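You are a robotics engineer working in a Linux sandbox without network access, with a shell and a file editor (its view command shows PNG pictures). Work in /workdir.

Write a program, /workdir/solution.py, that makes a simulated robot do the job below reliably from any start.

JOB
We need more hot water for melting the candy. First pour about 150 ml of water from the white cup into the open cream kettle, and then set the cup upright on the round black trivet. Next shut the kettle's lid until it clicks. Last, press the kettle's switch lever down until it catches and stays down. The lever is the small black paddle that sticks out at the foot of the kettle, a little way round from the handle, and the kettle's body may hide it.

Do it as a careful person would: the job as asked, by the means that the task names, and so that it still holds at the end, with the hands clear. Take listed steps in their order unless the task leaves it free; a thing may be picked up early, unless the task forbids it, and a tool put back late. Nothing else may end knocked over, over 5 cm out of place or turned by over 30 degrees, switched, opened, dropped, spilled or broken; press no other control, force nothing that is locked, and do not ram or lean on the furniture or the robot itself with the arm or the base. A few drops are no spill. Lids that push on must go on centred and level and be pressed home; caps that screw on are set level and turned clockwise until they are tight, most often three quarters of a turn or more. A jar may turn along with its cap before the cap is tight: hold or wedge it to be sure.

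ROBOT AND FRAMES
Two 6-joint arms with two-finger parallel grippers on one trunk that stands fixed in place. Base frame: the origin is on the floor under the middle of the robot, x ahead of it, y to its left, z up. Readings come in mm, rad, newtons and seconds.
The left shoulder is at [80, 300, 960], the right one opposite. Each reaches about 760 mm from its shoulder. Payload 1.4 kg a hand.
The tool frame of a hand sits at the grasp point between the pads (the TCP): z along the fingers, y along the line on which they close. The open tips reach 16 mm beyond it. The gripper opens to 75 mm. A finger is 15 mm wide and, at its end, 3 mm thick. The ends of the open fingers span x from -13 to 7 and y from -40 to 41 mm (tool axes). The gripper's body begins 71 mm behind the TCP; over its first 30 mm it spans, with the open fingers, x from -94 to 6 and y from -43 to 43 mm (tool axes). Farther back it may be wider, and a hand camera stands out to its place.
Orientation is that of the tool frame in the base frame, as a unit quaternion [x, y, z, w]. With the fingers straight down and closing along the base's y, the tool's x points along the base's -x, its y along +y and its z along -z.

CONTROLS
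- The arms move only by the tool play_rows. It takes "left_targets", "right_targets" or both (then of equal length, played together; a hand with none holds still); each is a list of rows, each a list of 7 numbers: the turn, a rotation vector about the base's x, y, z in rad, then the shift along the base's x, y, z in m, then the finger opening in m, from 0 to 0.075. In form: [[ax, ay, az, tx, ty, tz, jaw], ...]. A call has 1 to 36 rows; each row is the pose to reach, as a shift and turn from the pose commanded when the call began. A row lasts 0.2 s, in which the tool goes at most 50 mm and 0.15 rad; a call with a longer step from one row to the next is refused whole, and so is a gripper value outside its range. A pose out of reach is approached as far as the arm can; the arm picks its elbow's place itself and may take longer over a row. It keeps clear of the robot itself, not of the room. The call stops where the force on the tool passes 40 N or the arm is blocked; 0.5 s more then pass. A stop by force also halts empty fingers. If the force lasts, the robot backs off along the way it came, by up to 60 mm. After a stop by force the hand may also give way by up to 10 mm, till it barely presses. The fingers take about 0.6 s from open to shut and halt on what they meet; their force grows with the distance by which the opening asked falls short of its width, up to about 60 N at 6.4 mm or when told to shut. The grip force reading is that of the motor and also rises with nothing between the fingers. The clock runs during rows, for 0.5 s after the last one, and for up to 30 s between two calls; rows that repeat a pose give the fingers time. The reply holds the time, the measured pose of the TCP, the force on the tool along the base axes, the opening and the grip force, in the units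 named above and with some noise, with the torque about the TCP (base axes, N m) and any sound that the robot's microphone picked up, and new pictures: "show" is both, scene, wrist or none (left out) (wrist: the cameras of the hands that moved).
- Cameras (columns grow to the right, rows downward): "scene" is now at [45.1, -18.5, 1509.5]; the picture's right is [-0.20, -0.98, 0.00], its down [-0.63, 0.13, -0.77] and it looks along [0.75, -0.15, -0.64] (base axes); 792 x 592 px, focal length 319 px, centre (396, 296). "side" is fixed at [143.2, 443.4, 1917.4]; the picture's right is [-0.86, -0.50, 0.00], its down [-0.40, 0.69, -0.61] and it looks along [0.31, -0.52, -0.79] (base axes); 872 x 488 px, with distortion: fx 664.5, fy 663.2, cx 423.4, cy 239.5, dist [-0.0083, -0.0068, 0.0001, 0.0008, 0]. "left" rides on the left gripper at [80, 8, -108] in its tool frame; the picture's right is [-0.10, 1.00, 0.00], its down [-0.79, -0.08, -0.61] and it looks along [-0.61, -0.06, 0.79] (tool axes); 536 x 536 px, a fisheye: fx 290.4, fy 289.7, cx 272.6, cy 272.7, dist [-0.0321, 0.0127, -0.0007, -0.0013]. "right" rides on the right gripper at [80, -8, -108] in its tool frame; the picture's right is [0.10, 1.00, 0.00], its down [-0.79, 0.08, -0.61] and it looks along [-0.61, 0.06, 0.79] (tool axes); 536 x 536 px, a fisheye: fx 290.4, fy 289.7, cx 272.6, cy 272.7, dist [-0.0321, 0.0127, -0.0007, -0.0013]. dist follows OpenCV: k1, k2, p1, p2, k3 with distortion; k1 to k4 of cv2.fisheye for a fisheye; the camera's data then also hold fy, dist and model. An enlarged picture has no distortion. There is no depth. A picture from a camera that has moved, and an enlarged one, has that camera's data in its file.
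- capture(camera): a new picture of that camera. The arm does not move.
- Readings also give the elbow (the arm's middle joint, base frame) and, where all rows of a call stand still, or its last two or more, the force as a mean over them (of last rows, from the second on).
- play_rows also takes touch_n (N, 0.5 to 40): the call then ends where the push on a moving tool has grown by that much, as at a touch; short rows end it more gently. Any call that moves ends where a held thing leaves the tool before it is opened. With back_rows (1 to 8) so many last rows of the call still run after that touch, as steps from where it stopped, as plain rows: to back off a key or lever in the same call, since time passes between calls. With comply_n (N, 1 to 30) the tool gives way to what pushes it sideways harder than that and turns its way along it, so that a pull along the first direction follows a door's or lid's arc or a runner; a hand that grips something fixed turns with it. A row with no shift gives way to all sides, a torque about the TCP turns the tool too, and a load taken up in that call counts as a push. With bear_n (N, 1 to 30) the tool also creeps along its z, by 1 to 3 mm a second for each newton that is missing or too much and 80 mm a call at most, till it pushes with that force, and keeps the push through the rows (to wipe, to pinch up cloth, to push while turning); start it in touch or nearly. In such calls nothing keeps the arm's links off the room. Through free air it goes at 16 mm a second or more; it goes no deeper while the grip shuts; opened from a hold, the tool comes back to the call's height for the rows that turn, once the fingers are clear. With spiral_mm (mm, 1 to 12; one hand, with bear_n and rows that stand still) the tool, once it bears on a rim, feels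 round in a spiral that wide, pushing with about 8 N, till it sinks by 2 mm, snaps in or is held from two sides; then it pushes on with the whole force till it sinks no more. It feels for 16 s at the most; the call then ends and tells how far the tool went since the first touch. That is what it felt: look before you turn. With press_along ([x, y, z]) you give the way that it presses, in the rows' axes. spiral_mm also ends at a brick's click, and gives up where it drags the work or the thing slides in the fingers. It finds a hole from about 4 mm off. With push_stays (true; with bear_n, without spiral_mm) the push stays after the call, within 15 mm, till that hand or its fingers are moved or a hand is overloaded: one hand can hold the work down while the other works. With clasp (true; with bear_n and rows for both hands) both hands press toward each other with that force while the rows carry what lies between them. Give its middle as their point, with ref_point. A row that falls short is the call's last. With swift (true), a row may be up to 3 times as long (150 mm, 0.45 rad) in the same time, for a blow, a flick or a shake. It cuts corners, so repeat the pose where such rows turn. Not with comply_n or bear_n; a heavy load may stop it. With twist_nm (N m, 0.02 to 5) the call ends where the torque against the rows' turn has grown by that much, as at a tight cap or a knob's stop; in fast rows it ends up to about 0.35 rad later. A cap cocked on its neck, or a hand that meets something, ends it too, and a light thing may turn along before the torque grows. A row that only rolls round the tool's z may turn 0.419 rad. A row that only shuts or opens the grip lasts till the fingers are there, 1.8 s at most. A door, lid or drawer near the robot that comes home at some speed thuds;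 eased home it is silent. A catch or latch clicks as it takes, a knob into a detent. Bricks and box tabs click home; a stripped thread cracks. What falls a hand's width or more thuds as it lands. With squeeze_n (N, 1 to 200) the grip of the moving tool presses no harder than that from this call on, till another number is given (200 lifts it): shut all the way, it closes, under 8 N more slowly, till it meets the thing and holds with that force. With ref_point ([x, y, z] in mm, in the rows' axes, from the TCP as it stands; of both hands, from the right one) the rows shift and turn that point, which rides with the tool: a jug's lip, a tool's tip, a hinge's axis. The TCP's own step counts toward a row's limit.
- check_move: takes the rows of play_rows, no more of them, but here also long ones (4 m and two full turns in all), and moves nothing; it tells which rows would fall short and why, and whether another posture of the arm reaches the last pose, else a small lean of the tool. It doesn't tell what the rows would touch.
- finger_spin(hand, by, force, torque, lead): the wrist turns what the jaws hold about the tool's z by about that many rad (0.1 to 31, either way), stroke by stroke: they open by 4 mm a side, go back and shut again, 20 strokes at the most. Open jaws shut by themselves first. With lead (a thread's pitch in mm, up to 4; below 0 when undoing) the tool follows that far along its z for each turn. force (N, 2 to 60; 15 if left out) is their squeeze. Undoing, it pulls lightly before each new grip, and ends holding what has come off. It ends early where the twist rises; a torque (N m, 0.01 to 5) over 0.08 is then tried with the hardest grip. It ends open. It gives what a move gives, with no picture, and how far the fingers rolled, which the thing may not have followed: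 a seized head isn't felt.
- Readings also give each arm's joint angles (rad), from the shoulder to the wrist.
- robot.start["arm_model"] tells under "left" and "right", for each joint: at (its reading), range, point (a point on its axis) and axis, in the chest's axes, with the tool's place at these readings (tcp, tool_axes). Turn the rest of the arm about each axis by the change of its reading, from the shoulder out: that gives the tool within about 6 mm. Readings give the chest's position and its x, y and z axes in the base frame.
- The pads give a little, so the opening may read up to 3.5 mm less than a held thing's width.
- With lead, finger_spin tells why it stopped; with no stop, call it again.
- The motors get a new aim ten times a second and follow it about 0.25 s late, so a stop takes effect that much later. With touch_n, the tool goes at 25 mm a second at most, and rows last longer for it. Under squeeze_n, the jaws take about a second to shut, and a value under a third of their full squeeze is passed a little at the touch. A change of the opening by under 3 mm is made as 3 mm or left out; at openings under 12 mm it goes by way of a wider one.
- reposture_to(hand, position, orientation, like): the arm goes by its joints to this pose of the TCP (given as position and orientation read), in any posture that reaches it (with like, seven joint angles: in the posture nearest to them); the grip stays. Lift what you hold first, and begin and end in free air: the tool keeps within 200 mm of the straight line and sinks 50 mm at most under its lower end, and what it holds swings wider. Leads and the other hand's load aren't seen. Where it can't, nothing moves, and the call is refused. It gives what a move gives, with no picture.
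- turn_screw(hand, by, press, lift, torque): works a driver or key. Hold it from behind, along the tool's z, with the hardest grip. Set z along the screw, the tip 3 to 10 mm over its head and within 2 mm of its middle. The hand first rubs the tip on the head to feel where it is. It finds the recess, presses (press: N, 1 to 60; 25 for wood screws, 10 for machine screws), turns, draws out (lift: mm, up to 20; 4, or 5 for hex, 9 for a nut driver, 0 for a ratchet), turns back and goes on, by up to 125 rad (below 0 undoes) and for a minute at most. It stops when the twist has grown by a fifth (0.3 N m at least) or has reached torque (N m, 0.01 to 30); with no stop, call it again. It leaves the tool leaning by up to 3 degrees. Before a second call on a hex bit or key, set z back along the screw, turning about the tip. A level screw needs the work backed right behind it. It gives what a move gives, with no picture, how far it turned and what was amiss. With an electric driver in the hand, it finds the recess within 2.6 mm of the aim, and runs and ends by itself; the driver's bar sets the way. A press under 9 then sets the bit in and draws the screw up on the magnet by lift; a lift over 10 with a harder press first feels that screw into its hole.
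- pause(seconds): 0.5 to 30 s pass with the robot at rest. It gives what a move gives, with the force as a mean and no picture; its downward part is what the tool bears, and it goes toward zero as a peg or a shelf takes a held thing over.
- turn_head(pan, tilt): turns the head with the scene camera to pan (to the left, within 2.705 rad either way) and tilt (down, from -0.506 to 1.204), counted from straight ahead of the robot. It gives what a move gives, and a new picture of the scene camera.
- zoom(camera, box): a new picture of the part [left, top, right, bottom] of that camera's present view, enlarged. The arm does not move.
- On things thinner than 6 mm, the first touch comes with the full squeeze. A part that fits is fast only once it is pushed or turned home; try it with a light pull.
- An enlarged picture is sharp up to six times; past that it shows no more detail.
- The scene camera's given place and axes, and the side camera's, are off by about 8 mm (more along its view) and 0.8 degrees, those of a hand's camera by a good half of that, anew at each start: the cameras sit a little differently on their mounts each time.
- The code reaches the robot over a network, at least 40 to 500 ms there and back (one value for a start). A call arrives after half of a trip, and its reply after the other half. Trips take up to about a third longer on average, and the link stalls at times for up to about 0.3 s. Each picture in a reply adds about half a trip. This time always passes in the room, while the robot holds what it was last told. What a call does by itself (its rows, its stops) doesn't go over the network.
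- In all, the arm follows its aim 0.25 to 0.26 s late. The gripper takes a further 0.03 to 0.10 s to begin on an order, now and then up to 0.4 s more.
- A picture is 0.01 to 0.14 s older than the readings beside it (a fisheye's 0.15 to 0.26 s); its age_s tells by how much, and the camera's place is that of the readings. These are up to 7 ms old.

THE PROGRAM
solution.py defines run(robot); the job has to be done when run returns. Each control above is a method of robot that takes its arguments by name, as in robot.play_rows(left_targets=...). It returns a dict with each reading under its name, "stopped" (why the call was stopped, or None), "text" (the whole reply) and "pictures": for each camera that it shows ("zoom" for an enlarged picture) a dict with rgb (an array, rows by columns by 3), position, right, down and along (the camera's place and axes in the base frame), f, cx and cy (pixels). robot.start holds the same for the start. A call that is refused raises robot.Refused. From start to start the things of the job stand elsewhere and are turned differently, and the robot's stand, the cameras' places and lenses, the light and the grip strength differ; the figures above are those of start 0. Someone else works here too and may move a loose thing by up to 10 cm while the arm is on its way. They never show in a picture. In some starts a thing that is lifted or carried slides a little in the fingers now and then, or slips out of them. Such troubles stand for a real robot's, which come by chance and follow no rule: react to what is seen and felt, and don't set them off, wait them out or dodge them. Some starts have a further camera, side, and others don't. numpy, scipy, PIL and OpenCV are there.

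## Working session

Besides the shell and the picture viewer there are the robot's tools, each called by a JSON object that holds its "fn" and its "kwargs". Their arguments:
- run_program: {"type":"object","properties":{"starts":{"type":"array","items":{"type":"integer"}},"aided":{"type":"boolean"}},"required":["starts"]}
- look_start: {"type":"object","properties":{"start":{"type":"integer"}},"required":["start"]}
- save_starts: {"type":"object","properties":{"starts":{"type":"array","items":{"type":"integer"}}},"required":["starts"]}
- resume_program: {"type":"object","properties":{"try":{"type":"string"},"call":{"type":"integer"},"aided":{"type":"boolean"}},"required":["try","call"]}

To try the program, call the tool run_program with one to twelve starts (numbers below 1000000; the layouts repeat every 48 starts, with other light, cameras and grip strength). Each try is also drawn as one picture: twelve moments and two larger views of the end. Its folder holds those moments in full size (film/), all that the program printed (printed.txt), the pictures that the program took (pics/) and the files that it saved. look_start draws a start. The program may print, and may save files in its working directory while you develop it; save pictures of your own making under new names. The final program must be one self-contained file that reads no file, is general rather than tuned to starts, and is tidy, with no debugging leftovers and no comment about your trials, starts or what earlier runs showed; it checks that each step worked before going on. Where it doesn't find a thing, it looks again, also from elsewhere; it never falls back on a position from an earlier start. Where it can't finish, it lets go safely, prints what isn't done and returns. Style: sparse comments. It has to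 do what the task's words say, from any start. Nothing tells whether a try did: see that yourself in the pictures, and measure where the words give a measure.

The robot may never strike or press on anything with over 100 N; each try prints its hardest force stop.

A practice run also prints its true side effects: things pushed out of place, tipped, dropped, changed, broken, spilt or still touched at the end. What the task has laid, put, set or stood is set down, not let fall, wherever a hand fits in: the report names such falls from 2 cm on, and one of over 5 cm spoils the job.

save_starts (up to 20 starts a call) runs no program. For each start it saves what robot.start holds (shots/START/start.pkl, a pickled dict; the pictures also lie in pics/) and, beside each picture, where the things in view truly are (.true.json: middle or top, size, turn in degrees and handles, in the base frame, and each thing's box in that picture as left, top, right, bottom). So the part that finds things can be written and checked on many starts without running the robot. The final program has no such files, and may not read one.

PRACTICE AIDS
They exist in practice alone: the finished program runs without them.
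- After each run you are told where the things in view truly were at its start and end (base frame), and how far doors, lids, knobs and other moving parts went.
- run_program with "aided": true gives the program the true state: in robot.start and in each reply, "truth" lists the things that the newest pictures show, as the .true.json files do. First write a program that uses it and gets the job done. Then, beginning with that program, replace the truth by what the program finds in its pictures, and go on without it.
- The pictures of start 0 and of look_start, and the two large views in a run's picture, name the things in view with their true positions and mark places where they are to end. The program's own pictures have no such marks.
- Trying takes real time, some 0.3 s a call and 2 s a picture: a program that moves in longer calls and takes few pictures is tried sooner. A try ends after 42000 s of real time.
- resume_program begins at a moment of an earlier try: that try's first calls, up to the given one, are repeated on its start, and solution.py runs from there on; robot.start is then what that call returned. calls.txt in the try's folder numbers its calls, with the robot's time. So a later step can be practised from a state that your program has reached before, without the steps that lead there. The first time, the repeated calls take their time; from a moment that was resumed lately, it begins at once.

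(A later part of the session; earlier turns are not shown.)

{"fn": "run_program", "kwargs": {"starts": [1,8,13,16,27,29], "aided": true}}

```text
start 1: the program ran to its end; ended at 137 s after 60 calls; force stops 0; side effects: none; picture: runs/018_start1/film.png
truly, at the start (base frame, mm): white cup middle [540.0, -43.0, 958.0], turned 102.0 degrees; kettle middle [550.0, 180.0, 1024.0], turned 110.0 degrees; trivet middle [426.0, -246.0, 919.0], turned -91.0 degrees; kettle lid middle [542.0, 200.0, 1182.0], turned to 82.0 degrees (shut 0.0, open 82.0); kettle switch middle [633.0, 235.0, 948.0], turned to 0.0 degrees (shut 0.0, open 14.0); hob four zone key middle [422.0, 493.0, 916.0], slid to -0.0 (shut 0.0, open 2.0); oven temperature dial middle [315.0, 453.0, 816.0], turned to -0.0 degrees (shut 0.0, open 260.0); hob three zone key middle [422.0, 533.0, 916.0], slid to -0.0 (shut 0.0, open 2.0); hob two zone key middle [422.0, 573.0, 916.0], slid to -0.0 (shut 0.0, open 2.0); kettle base middle [561.0, 150.0, 921.0], turned -71.0 degrees; hob one zone key middle [422.0, 613.0, 916.0], slid to -0.0 (shut 0.0, open 2.0); hob plus key middle [422.0, 673.0, 916.0], slid to -0.0 (shut 0.0, open 2.0); hob minus key middle [422.0, 713.0, 916.0], slid to -0.0 (shut 0.0, open 2.0)
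truly, at the end (base frame, mm): white cup middle [427.0, -248.0, 976.0], turned 81.0 degrees; kettle middle [550.0, 180.0, 1024.0], turned 110.0 degrees; trivet middle [426.0, -246.0, 919.0], turned -91.0 degrees; kettle lid middle [559.0, 153.0, 1125.0], turned to -0.0 degrees (shut 0.0, open 82.0); kettle switch middle [632.0, 234.0, 939.0], turned to 14.0 degrees (shut 0.0, open 14.0); kettle base cord middle [783.0, 179.0, 970.0]; kettle base middle [561.0, 150.0, 921.0], turned -71.0 degrees; kettle base plug middle [923.0, 170.0, 1070.0], turned -90.0 degrees
truly, parts that move: kettle lid turns from 0 (shut) to 82 (open) degrees: 82 at the start, -0 to 82 on the way, -0 at the end; kettle switch turns from 0 (shut) to 14 (open) degrees: 0 at the start, 0 to 14 on the way, 14 at the end; hob four zone key slides from 0 (shut) to 2 (open) mm: -0 at the start, -0 to -0 on the way, -0 at the end; oven temperature dial turns from 0 (shut) to 260 (open) degrees: -0 at the start, -0 to -0 on the way, -0 at the end; hob three zone key slides from 0 (shut) to 2 (open) mm: -0 at the start, -0 to -0 on the way, -0 at the end; hob two zone key slides from 0 (shut) to 2 (open) mm: -0 at the start, -0 to -0 on the way, -0 at the end; hob one zone key slides from 0 (shut) to 2 (open) mm: -0 at the start, -0 to -0 on the way, -0 at the end; hob plus key slides from 0 (shut) to 2 (open) mm: -0 at the start, -0 to -0 on the way, -0 at the end
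slant 30.0 61
lift  o 5.5 tilt 3 [43. 43. 23.]
set [ 7.1 -1.7 10.2] o 3.2 tilt 5 [49. 35. 22.]
press14 [-0.7 -0.3 -7.9] o 21.8 -0.0 0.0 [0. 0. 0.] heard: click
on [ 4.6 -0.5  9.1] o 74.8 -0.0 0.3 [0. 0. 0.]
press3 [ 0.7 -0.3 -3.4] o 74.6 -0.0 14.0 [0. 0. 0.] heard: click

start 8: the program ran to its end; ended at 225 s after 73 calls; force stops 0; side effects: spilled 4 ml or g; something was spilt; picture: runs/018_start8/film.png
truly, at the start (base frame, mm): white cup middle [417.0, -119.0, 958.0], turned -93.0 degrees; kettle middle [600.0, 30.0, 1024.0], turned 110.0 degrees; trivet middle [566.0, -309.0, 919.0], turned 32.0 degrees; kettle lid middle [592.0, 50.0, 1182.0], turned to 82.0 degrees (shut 0.0, open 82.0); kettle switch middle [683.0, 85.0, 948.0], turned to 0.0 degrees (shut 0.0, open 14.0); oven temperature dial middle [365.0, 303.0, 816.0], turned to -0.0 degrees (shut 0.0, open 260.0); hob four zone key middle [472.0, 343.0, 916.0], slid to -0.0 (shut 0.0, open 2.0); hob three zone key middle [472.0, 383.0, 916.0], slid to -0.0 (shut 0.0, open 2.0); hob two zone key middle [472.0, 423.0, 916.0], slid to -0.0 (shut 0.0, open 2.0); hob one zone key middle [472.0, 463.0, 916.0], slid to -0.0 (shut 0.0, open 2.0); hob plus key middle [472.0, 523.0, 916.0], slid to -0.0 (shut 0.0, open 2.0); hob minus key middle [472.0, 563.0, 916.0], slid to -0.0 (shut 0.0, open 2.0); hob power key middle [472.0, 603.0, 916.0], slid to -0.0 (shut 0.0, open 2.0); oven mode dial middle [365.0, 643.0, 816.0], turned to -0.0 degrees (shut 0.0, open 270.0); oven door middle [394.0, 473.0, 530.0], turned to -0.0 degrees (shut 0.0, open 88.0); kettle base middle [611.0, 0.0, 921.0], turned -71.0 degrees
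truly, at the end (base frame, mm): white cup middle [491.0, -194.0, 958.0], turned -95.0 degrees; kettle middle [600.0, 30.0, 1024.0], turned 110.0 degrees; trivet middle [566.0, -309.0, 919.0], turned 31.0 degrees; kettle lid middle [609.0, 3.0, 1125.0], turned to -0.0 degrees (shut 0.0, open 82.0); kettle switch middle [682.0, 84.0, 939.0], turned to 14.0 degrees (shut 0.0, open 14.0); kettle base cord middle [833.0, 28.0, 970.0]; kettle base middle [611.0, 0.0, 921.0], turned -71.0 degrees; kettle base plug middle [973.0, 20.0, 1070.0], turned -90.0 degrees; hob four zone key middle [472.0, 343.0, 916.0], slid to -0.0 (shut 0.0, open 2.0); hob three zone key middle [472.0, 383.0, 916.0], slid to -0.0 (shut 0.0, open 2.0); oven temperature dial middle [365.0, 303.0, 816.0], turned to -0.0 degrees (shut 0.0, open 260.0)
truly, parts that move: kettle lid turns from 0 (shut) to 82 (open) degrees: 82 at the start, -0 to 82 on the way, -0 at the end; kettle switch turns from 0 (shut) to 14 (open) degrees: 0 at the start, 0 to 14 on the way, 14 at the end; oven temperature dial turns from 0 (shut) to 260 (open) degrees: -0 at the start, -0 to -0 on the way, -0 at the end; hob four zone key slides from 0 (shut) to 2 (open) mm: -0 at the start, -0 to -0 on the way, -0 at the end; hob three zone key slides from 0 (shut) to 2 (open) mm: -0 at the start, -0 to -0 on the way, -0 at the end; hob two zone key slides from 0 (shut) to 2 (open) mm: -0 at the start, -0 to -0 on the way, -0 at the end; hob one zone key slides from 0 (shut) to 2 (open) mm: -0 at the start, -0 to -0 on the way, -0 at the end; hob plus key slides from 0 (shut) to 2 (open) mm: -0 at the start, -0 to -0 on the way, -0 at the end
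slant 35.0 38
lift  o 9.6 tilt 3 [37. 35. 22.]
!! stopped in row 6 (right hand): the held thing left the tool; the commanded pose is now the measured one 13
set [-14.4   0.9 -25.1] o 0.0 tilt 0 [ 87. 138. -35.]
press22 [ -0.6   3.4 -15.1] o 22.8 -0.0 0.0 [0. 0. 0.] heard: click
on [-0.6 -1.3 -8.7] o 74.8 -0.0 0.0 [0. 0. 0.]
press10 [ -3.3   2.6 -23.4] o 74.4 -0.0 14.0 [0. 0. 0.] heard: click

start 13: the program ran to its end; ended at 123 s after 61 calls; force stops 0; side effects: none; picture: runs/018_start13/film.png
truly, at the start (base frame, mm): white cup middle [460.0, -90.0, 958.0], turned 180.0 degrees; kettle middle [600.0, 130.0, 1024.0], turned 110.0 degrees; trivet middle [481.0, -300.0, 919.0], turned 117.0 degrees; kettle lid middle [592.0, 150.0, 1182.0], turned to 82.0 degrees (shut 0.0, open 82.0); kettle switch middle [683.0, 185.0, 948.0], turned to 0.0 degrees (shut 0.0, open 14.0); oven temperature dial middle [365.0, 403.0, 816.0], turned to -0.0 degrees (shut 0.0, open 260.0); hob four zone key middle [472.0, 443.0, 916.0], slid to -0.0 (shut 0.0, open 2.0); hob three zone key middle [472.0, 483.0, 916.0], slid to -0.0 (shut 0.0, open 2.0); hob two zone key middle [472.0, 523.0, 916.0], slid to -0.0 (shut 0.0, open 2.0); hob one zone key middle [472.0, 563.0, 916.0], slid to -0.0 (shut 0.0, open 2.0); hob plus key middle [472.0, 623.0, 916.0], slid to -0.0 (shut 0.0, open 2.0); kettle base middle [611.0, 100.0, 921.0], turned -71.0 degrees; hob minus key middle [472.0, 663.0, 916.0], slid to -0.0 (shut 0.0, open 2.0); hob power key middle [472.0, 703.0, 916.0], slid to -0.0 (shut 0.0, open 2.0); oven mode dial middle [365.0, 743.0, 816.0], turned to -0.0 degrees (shut 0.0, open 270.0)
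truly, at the end (base frame, mm): white cup middle [493.0, -290.0, 976.0], turned 138.0 degrees; kettle middle [600.0, 130.0, 1024.0], turned 110.0 degrees; trivet middle [481.0, -300.0, 919.0], turned 117.0 degrees; kettle lid middle [609.0, 103.0, 1125.0], turned to -0.0 degrees (shut 0.0, open 82.0); kettle switch middle [682.0, 184.0, 939.0], turned to 14.0 degrees (shut 0.0, open 14.0); kettle base cord middle [833.0, 129.0, 970.0]; kettle base middle [611.0, 100.0, 921.0], turned -71.0 degrees; kettle base plug middle [973.0, 120.0, 1070.0], turned -90.0 degrees; oven temperature dial middle [365.0, 403.0, 816.0], turned to -0.0 degrees (shut 0.0, open 260.0)
truly, parts that move: kettle lid turns from 0 (shut) to 82 (open) degrees: 82 at the start, -0 to 82 on the way, -0 at the end; kettle switch turns from 0 (shut) to 14 (open) degrees: 0 at the start, 0 to 14 on the way, 14 at the end; oven temperature dial turns from 0 (shut) to 260 (open) degrees: -0 at the start, -0 to -0 on the way, -0 at the end; hob four zone key slides from 0 (shut) to 2 (open) mm: -0 at the start, -0 to -0 on the way, -0 at the end; hob three zone key slides from 0 (shut) to 2 (open) mm: -0 at the start, -0 to -0 on the way, -0 at the end; hob two zone key slides from 0 (shut) to 2 (open) mm: -0 at the start, -0 to -0 on the way, -0 at the end; hob one zone key slides from 0 (shut) to 2 (open) mm: -0 at the start, -0 to -0 on the way, -0 at the end; hob plus key slides from 0 (shut) to 2 (open) mm: -0 at the start, -0 to -0 on the way, -0 at the end
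slant 25.0 53
lift  o 8.7 tilt 5 [43. 40. 17.]
set [ 1.5  0.2 -1.8] o 8.5 tilt 11 [37. 41. 20.]
press12 [ 0.2  1.8 -7.8] o 22.8 0.7 0.0 [0. 0. 0.] heard: click
on [ 1.7 -1.3  1.6] o 74.5 -0.0 0.1 [0. 0. 0.]
press10 [ -2.9   2.2 -13.8] o 74.3 -0.0 14.0 [0. 0. 0.] heard: click

start 16: the program ran to its end; ended at 132 s after 60 calls; force stops 0; side effects: none; picture: runs/018_start16/film.png
truly, at the start (base frame, mm): white cup middle [457.0, -129.0, 958.0], turned -132.0 degrees; kettle middle [550.0, 130.0, 1024.0], turned 110.0 degrees; trivet middle [537.0, -326.0, 919.0], turned 12.0 degrees; kettle lid middle [542.0, 150.0, 1182.0], turned to 82.0 degrees (shut 0.0, open 82.0); kettle switch middle [633.0, 185.0, 948.0], turned to 0.0 degrees (shut 0.0, open 14.0); hob four zone key middle [422.0, 443.0, 916.0], slid to -0.0 (shut 0.0, open 2.0); oven temperature dial middle [315.0, 403.0, 816.0], turned to -0.0 degrees (shut 0.0, open 260.0); hob three zone key middle [422.0, 483.0, 916.0], slid to -0.0 (shut 0.0, open 2.0); hob two zone key middle [422.0, 523.0, 916.0], slid to -0.0 (shut 0.0, open 2.0); hob one zone key middle [422.0, 563.0, 916.0], slid to -0.0 (shut 0.0, open 2.0); kettle base middle [561.0, 100.0, 921.0], turned -71.0 degrees; hob plus key middle [422.0, 623.0, 916.0], slid to -0.0 (shut 0.0, open 2.0); hob minus key middle [422.0, 663.0, 916.0], slid to -0.0 (shut 0.0, open 2.0); hob power key middle [422.0, 703.0, 916.0], slid to -0.0 (shut 0.0, open 2.0)
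truly, at the end (base frame, mm): white cup middle [556.0, -318.0, 976.0], turned -172.0 degrees; kettle middle [550.0, 130.0, 1024.0], turned 110.0 degrees; trivet middle [537.0, -326.0, 919.0], turned 12.0 degrees; kettle lid middle [559.0, 104.0, 1125.0], turned to -0.0 degrees (shut 0.0, open 82.0); kettle switch middle [632.0, 185.0, 939.0], turned to 14.0 degrees (shut 0.0, open 14.0); kettle base cord middle [783.0, 129.0, 970.0]; kettle base middle [561.0, 100.0, 921.0], turned -71.0 degrees; kettle base plug middle [923.0, 120.0, 1070.0], turned -90.0 degrees; oven temperature dial middle [315.0, 403.0, 816.0], turned to -0.0 degrees (shut 0.0, open 260.0)
truly, parts that move: kettle lid turns from 0 (shut) to 82 (open) degrees: 82 at the start, -0 to 82 on the way, -0 at the end; kettle switch turns from 0 (shut) to 14 (open) degrees: 0 at the start, 0 to 14 on the way, 14 at the end; hob four zone key slides from 0 (shut) to 2 (open) mm: -0 at the start, -0 to -0 on the way, -0 at the end; oven temperature dial turns from 0 (shut) to 260 (open) degrees: -0 at the start, -0 to -0 on the way, -0 at the end; hob three zone key slides from 0 (shut) to 2 (open) mm: -0 at the start, -0 to -0 on the way, -0 at the end; hob two zone key slides from 0 (shut) to 2 (open) mm: -0 at the start, -0 to -0 on the way, -0 at the end; hob one zone key slides from 0 (shut) to 2 (open) mm: -0 at the start, -0 to -0 on the way, -0 at the end; hob plus key slides from 0 (shut) to 2 (open) mm: -0 at the start, -0 to -0 on the way, -0 at the end
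slant 35.0 55
lift  o 6.0 tilt 0 [35. 44. 25.]
set [ 5.8 -1.3  5.8] o 3.2 tilt 6 [36. 43. 31.]
press14 [-0.5  0.4 -7.7] o 21.4 0.5 0.0 [0. 0. 0.] heard: click
on [ 5.1 -1.7  8.6] o 74.5 -0.0 0.6 [0. 0. 0.]
press3 [-0.7  2.  -4.7] o 74.3 -0.0 14.0 [0. 0. 0.] heard: click

start 27: the program ran to its end; ended at 126 s after 61 calls; force stops 0; side effects: kettle is still touched; picture: runs/018_start27/film.png
truly, at the start (base frame, mm): white cup middle [462.0, -26.0, 958.0], turned 175.0 degrees; kettle middle [650.0, 80.0, 1024.0], turned 110.0 degrees; trivet middle [614.0, -344.0, 919.0], turned 175.0 degrees; kettle lid middle [642.0, 100.0, 1182.0], turned to 82.0 degrees (shut 0.0, open 82.0); kettle switch middle [733.0, 135.0, 948.0], turned to 0.0 degrees (shut 0.0, open 14.0); oven temperature dial middle [415.0, 353.0, 816.0], turned to 0.0 degrees (shut 0.0, open 260.0); hob three zone key middle [522.0, 433.0, 916.0], slid to -0.0 (shut 0.0, open 2.0); hob two zone key middle [522.0, 473.0, 916.0], slid to -0.0 (shut 0.0, open 2.0); hob one zone key middle [522.0, 513.0, 916.0], slid to -0.0 (shut 0.0, open 2.0); hob plus key middle [522.0, 573.0, 916.0], slid to -0.0 (shut 0.0, open 2.0); hob minus key middle [522.0, 613.0, 916.0], slid to -0.0 (shut 0.0, open 2.0); oven mode dial middle [415.0, 693.0, 816.0], turned to -0.0 degrees (shut 0.0, open 270.0); hob power key middle [522.0, 653.0, 916.0], slid to -0.0 (shut 0.0, open 2.0); kettle base middle [661.0, 50.0, 921.0], turned -71.0 degrees; oven door middle [444.0, 523.0, 530.0], turned to -0.0 degrees (shut 0.0, open 88.0)
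truly, at the end (base frame, mm): white cup middle [633.0, -339.0, 976.0], turned 115.0 degrees; kettle middle [653.0, 74.0, 1024.0], turned 107.0 degrees; trivet middle [614.0, -344.0, 919.0], turned 175.0 degrees; kettle lid middle [661.0, 47.0, 1125.0], turned to -0.0 degrees (shut 0.0, open 82.0); kettle switch middle [737.0, 125.0, 939.0], turned to 14.0 degrees (shut 0.0, open 14.0); kettle base cord middle [883.0, 78.0, 970.0]; kettle base middle [662.0, 50.0, 921.0], turned -71.0 degrees; kettle base plug middle [1023.0, 70.0, 1070.0], turned -90.0 degrees; oven temperature dial middle [415.0, 353.0, 816.0], turned to 0.0 degrees (shut 0.0, open 260.0)
truly, parts that move: kettle lid turns from 0 (shut) to 82 (open) degrees: 82 at the start, -0 to 82 on the way, -0 at the end; kettle switch turns from 0 (shut) to 14 (open) degrees: 0 at the start, 0 to 14 on the way, 14 at the end; oven temperature dial turns from 0 (shut) to 260 (open) degrees: 0 at the start, 0 to 0 on the way, 0 at the end; hob three zone key slides from 0 (shut) to 2 (open) mm: -0 at the start, -0 to -0 on the way, -0 at the end; hob two zone key slides from 0 (shut) to 2 (open) mm: -0 at the start, -0 to -0 on the way, -0 at the end; hob one zone key slides from 0 (shut) to 2 (open) mm: -0 at the start, -0 to -0 on the way, -0 at the end; hob plus key slides from 0 (shut) to 2 (open) mm: -0 at the start, -0 to -0 on the way, -0 at the end; hob minus key slides from 0 (shut) to 2 (open) mm: -0 at the start, -0 to -0 on the way, -0 at the end
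slant 20.0 59
lift  o 6.4 tilt 5 [42. 45. 20.]
set [-0.1 -0.1 -4. ] o 6.2 tilt 10 [38. 43. 20.]
press12 [ 0.2  0.  -8.8] o 22.5 0.2 0.0 [0. 0. 0.] heard: click
on [ 6.6  8.9 16.5] o 74.6 -0.0 0.0 [ 4. -5.  0.]
press10 [ -6.9  17.9 -40.1] o 74.5 -0.0 14.0 [ 3. -6.  0.] heard: click

start 29: the program ran to its end; ended at 142 s after 65 calls; force stops 0; side effects: none; picture: runs/018_start29/film.png
truly, at the start (base frame, mm): white cup middle [441.0, -54.0, 958.0], turned -140.0 degrees; kettle middle [600.0, 180.0, 1024.0], turned 110.0 degrees; trivet middle [631.0, -238.0, 919.0], turned 171.0 degrees; kettle lid middle [592.0, 200.0, 1182.0], turned to 82.0 degrees (shut 0.0, open 82.0); kettle switch middle [683.0, 235.0, 948.0], turned to 0.0 degrees (shut 0.0, open 14.0); oven temperature dial middle [365.0, 453.0, 816.0], turned to 0.0 degrees (shut 0.0, open 260.0); hob four zone key middle [472.0, 493.0, 916.0], slid to -0.0 (shut 0.0, open 2.0); hob three zone key middle [472.0, 533.0, 916.0], slid to -0.0 (shut 0.0, open 2.0); hob two zone key middle [472.0, 573.0, 916.0], slid to -0.0 (shut 0.0, open 2.0); kettle base middle [611.0, 150.0, 921.0], turned -71.0 degrees; hob one zone key middle [472.0, 613.0, 916.0], slid to -0.0 (shut 0.0, open 2.0)
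truly, at the end (base frame, mm): white cup middle [656.0, -238.0, 976.0], turned 171.0 degrees; kettle middle [600.0, 179.0, 1024.0], turned 110.0 degrees; trivet middle [631.0, -238.0, 919.0], turned 170.0 degrees; kettle lid middle [609.0, 153.0, 1125.0], turned to -0.0 degrees (shut 0.0, open 82.0); kettle switch middle [682.0, 234.0, 939.0], turned to 14.0 degrees (shut 0.0, open 14.0); kettle base cord middle [833.0, 179.0, 970.0]; kettle base middle [611.0, 150.0, 921.0], turned -71.0 degrees; kettle base plug middle [973.0, 170.0, 1070.0], turned -90.0 degrees; oven temperature dial middle [365.0, 453.0, 816.0], turned to 0.0 degrees (shut 0.0, open 260.0)
truly, parts that move: kettle lid turns from 0 (shut) to 82 (open) degrees: 82 at the start, 0 to 82 on the way, -0 at the end; kettle switch turns from 0 (shut) to 14 (open) degrees: 0 at the start, 0 to 14 on the way, 14 at the end; oven temperature dial turns from 0 (shut) to 260 (open) degrees: 0 at the start, 0 to 0 on the way, 0 at the end; hob four zone key slides from 0 (shut) to 2 (open) mm: -0 at the start, -0 to -0 on the way, -0 at the end; hob three zone key slides from 0 (shut) to 2 (open) mm: -0 at the start, -0 to -0 on the way, -0 at the end; hob two zone key slides from 0 (shut) to 2 (open) mm: -0 at the start, -0 to -0 on the way, -0 at the end; hob one zone key slides from 0 (shut) to 2 (open) mm: -0 at the start, -0 to -0 on the way, -0 at the end; hob plus key slides from 0 (shut) to 2 (open) mm: -0 at the start, -0 to -0 on the way, -0 at the end
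slant 20.0 89
lift  o 7.2 tilt 7 [46. 40. 20.]
set [3.1 0.1 8.3] o 3.4 tilt 9 [48. 37. 28.]
!! stopped in row 5 (left hand): the arm was blocked; the commanded pose is now the measured one 49
press22 [ 1.6 -0.5 -1.7] o 21.3 0.3 0.0 [0. 0. 0.] heard: click
on [ 5.3  1.1 11.6] o 74.9 -0.0 0.4 [0. 0. 0.]
press6 [ 1.8  4.2 -4.7] o 74.9 -0.0 14.0 [ 0. -1.  0.] heard: click
```

```bash
cd /workdir; ls; ls src dev; cat src/a_geo.py src/b_arm.py
```

```text
dev
pics
runs
shots
solution.py
src
start0
v
dev:
S.py
common.py
e1.py
e2.py
e3.py
e4.py
e5.py
geo.py
kin.py
lib0.py
lib1.py
m.py
mk.sh
sh.py
t1.py
t10.py
t11.py
t12.py
t2.py
t3.py
t4.py
t5.py
t6.py
t7.py
t8.py
t9.py
vis0.py

src:
a_geo.py
b_arm.py
c_world.py
d_plan.py
x1.py
x2.py
x3.py
x4.py
x_rig.py
"""Pour 150 ml from the cup into the kettle, stand the cup on the trivet, shut the lid, switch on.

Lengths are in mm, joint angles in rad and all other angles in degrees.
"""
import copy

import cv2
import numpy as np
from scipy import ndimage
from scipy.optimize import least_squares
from scipy.spatial.transform import Rotation

AHEAD, LEFT, UP = np.eye(3)


class Trouble(Exception):
    """A step cannot be finished."""


# ---------------------------------------------------------------- geometry

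def norm(v):
    return np.linalg.norm(v, axis=-1)


def unit(v):
    return np.asarray(v, float) / norm(v)[..., None]


def wrap(angle):
    return (angle + 180) % 360 - 180


def turn(axis, angle):
    vec = np.radians(angle)[..., None] * unit(axis)
    return Rotation.from_rotvec(vec.reshape(-1, 3)).as_matrix().reshape(vec.shape + (3,))


def heading(angle):
    a = np.radians(angle)
    return np.stack([np.cos(a), np.sin(a), 0 * a], -1)


def bearing(v):
    return np.degrees(np.arctan2(v[..., 1], v[..., 0]))


def tilt_of(axes):
    return np.degrees(np.arccos(np.clip(axes[..., 2, 2], -1, 1)))


def placed(origin, axes, points):
    return origin[..., None, :] + points @ np.swapaxes(axes, -1, -2)


def tool_axes(head, dip, roll=0.0):
    """Fingers along a heading and dipped; at roll 0 the camera is beneath them."""
    return turn(UP, head) @ turn(LEFT, 90 + dip) @ turn(UP, roll)


# ---------------------------------------------------------------- arms

SIDE = {"left": 1, "right": -1}
UPPER_ARM, FOREARM, WRIST = 264.0, 252.2, 73.8
ELBOW_OFFSET = -0.24013
TOOL = np.array([43.6, 0, 166.3])
LOW = np.array([-2.58, -1.536, 0.035, -1.536, 0.035, -2.059])
HIGH = np.array([3.02, 2.059, 3.054, 1.536, 3.107, 2.059])
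STIFFNESS = np.array([80, 80, 80, 10, 10, 10]) * 1000.0  # N mm / rad
FRICTION = np.array([3, 7, 8, 8, 5, 5]) / 1000  # rad by which a joint trails


def shoulder(hand):
    return np.array([60.0, 300 * SIDE[hand], 960])


def joints_for(hand, position, axes):
    """Joint angles for tool poses, and how far upper arm and forearm must span for them."""
    side = SIDE[hand]
    wrist = position - axes @ TOOL - shoulder(hand)
    pan = np.arctan2(wrist[..., 1], wrist[..., 0])
    cos, sin = np.cos(pan)[..., None], np.sin(pan)[..., None]
    out = axes[..., 0, :] * cos + axes[..., 1, :] * sin
    across = axes[..., 1, :] * cos - axes[..., 0, :] * sin
    up = axes[..., 2, :]
    dip = np.arctan2(-up[..., 2], out[..., 2])
    swing = np.arcsin(np.clip(across[..., 2], -1, 1))
    far = norm(wrist[..., :2]) - 20 - WRIST * np.cos(dip)
    high = wrist[..., 2] + WRIST * np.sin(dip)
    span = np.hypot(far, high)
    bend = np.arccos(np.clip((span**2 - UPPER_ARM**2 - FOREARM**2) / (2 * UPPER_ARM * FOREARM), -1, 1))
    lift = np.arctan2(far, high) - np.arctan2(FOREARM * np.sin(bend), UPPER_ARM + FOREARM * np.cos(bend))
    elbow = bend - ELBOW_OFFSET
    x_along = out[..., 0] * np.cos(dip) - up[..., 0] * np.sin(dip)
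    x_below = -out[..., 0] * np.sin(dip) - up[..., 0] * np.cos(dip)
    roll = np.arctan2(across[..., 0] * np.cos(swing) - x_along * np.sin(swing), x_below)
    pitch = dip + np.pi / 2 - lift - elbow
    return np.stack([-side * pan, lift, elbow, pitch, np.pi / 2 + side * swing, -side * roll], -1), span


def links(hand, q):
    """Places of the shoulder, the elbow and the two wrist joints."""
    out = heading(np.degrees(-SIDE[hand] * q[..., 0]))
    leans = np.cumsum(q[..., 1:4], -1) + [0, ELBOW_OFFSET, 0]
    chain = [shoulder(hand) + 20 * out]
    for k, length in enumerate((UPPER_ARM, FOREARM, WRIST)):
        lean = leans[..., k, None]
        chain.append(chain[-1] + length * (out * np.sin(lean) + UP * np.cos(lean)))
    return chain


def tool_pose(hand, q):
    side, a = SIDE[hand], np.degrees(q)
    axes = (turn(UP, -side * a[..., 0]) @ turn(LEFT, a[..., 1:4].sum(-1))
            @ turn(AHEAD, side * (90 - a[..., 4])) @ turn(UP, -side * a[..., 5]))
    return links(hand, q)[-1] + axes @ TOOL, axes


def jacobian(hand, q, point):
    """Shift of a point of the tool for each joint, in mm / rad."""
    position, axes = tool_pose(hand, q[..., None, :] + 1e-4 * np.eye(7)[:, 1:])
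    at = position + axes @ point
    return (at[..., 1:, :] - at[..., :1, :]) / 1e-4


def joint_room(q):
    return np.minimum(q - LOW, HIGH - q).min(-1)


def densify(path, step=0.03):
    parts = [np.linspace(a, b, int(abs(b - a).max() / step) + 2)[1:] for a, b in zip(path, path[1:])]
    return np.vstack([path[0]] + parts)


class Arm:
    """Moves one soft arm along joint paths, making up for its sag and friction."""

    def __init__(self, rig, hand):
        self.rig, self.hand = rig, hand
        self.aim = self.q
        self.jaw = self.opening
        self.bias = np.zeros(6)
        self.drag = np.zeros(6)
        self.force, self.force_at = np.zeros(3), np.zeros(3)

    @property
    def pose(self):
        state = self.rig.state
        return (np.array(state[self.hand + "_position"], float),
                Rotation.from_quat(state[self.hand + "_orientation"]).as_matrix())

    @property
    def q(self):
        return joints_for(self.hand, *self.pose)[0]

    @property
    def opening(self):
        return self.rig.state[self.hand + "_opening"]

    def give(self, q, force):
        return (jacobian(self.hand, q, self.force_at) @ force[..., None])[..., 0] / STIFFNESS

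    def timed(self, path, speed, spin):
        path = densify(path)
        position, axes = tool_pose(self.hand, path)
        angles = Rotation.from_matrix(axes[1:] @ np.swapaxes(axes[:-1], 1, 2)).magnitude()
        times = np.max([norm(np.diff(position, axis=0)) / speed, np.degrees(angles) / spin,
                        abs(np.diff(path, axis=0)).max(1) / 0.5], axis=0)
        times = np.r_[0, np.cumsum(times + 1e-9)]
        count = int(times[-1] / 0.2 + min(2.0, np.sqrt(times[-1] / 0.2))) + 1
        pace = np.minimum(3, np.minimum(np.arange(count) + 1, count - np.arange(count)))
        at = np.cumsum(pace) / pace.sum() * times[-1]
        return np.stack([np.interp(at, times, column) for column in path.T], 1)

    def follow(self, path, speed=150, spin=28, jaw=None, force=None, lead=0, rest=0, free=True):
        """Runs through joint angles. The force that the tool bears changes over `lead` rows first."""
        start = self.q
        rows = self.timed([start, *path], speed, spin)
        rows = np.vstack([np.tile(start, (lead, 1)), rows, np.tile(rows[-1], (rest, 1))])
        share = np.minimum(1, (np.arange(len(rows)) + 1) / (lead or len(rows) - rest))[:, None]
        forces = self.force + share * (0 if force is None else force - self.force)
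        aims = rows - self.give(rows, forces) + self.bias
        for k, step in enumerate(np.diff(np.vstack([start, rows]), axis=0)):
            self.drag = np.clip(self.drag + step / FRICTION, -1, 1)
            aims[k] += FRICTION * self.drag
        self.force = forces[-1]
        done = self.play(aims, jaw)
        if done and free:
            self.bias = self.aim - self.q + self.give(self.q, self.force) - FRICTION * self.drag
        return done

    def grip(self, jaw, rows=4):
        return self.play(np.tile(self.aim, (rows, 1)), jaw)

    def play(self, aims, jaw=None):
        self.jaw = self.jaw if jaw is None else jaw
        aims = np.clip(aims, np.maximum(LOW, [-9, -9, 0.1 - ELBOW_OFFSET, -9, -9, -9]) + 0.02, HIGH - 0.02)
        aims = np.vstack([self.aim, aims])
        position, axes = tool_pose(self.hand, aims)
        angles = Rotation.from_matrix(axes[1:] @ np.swapaxes(axes[:-1], 1, 2)).magnitude()
        splits = np.maximum(norm(np.diff(position, axis=0)) / 45, angles / 0.135).astype(int) + 2
        aims = np.vstack([np.linspace(a, b, n)[1:] for a, b, n in zip(aims, aims[1:], splits)])
        for part in np.array_split(aims, (len(aims) + 35) // 36):
            origin, frame = tool_pose(self.hand, self.aim)
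            position, axes = tool_pose(self.hand, part)
            rows = np.c_[Rotation.from_matrix(axes @ frame.T).as_rotvec(), (position - origin) / 1000,
                         np.full(len(part), np.clip(self.jaw, 0, 75) / 1000)]
            reply = self.rig.call("play_rows", **{self.hand + "_targets": rows.tolist()})
            if reply["stopped"] or "out of reach" in reply["text"]:
                self.aim = self.q
                return False
            self.aim = part[-1]
        return True
```

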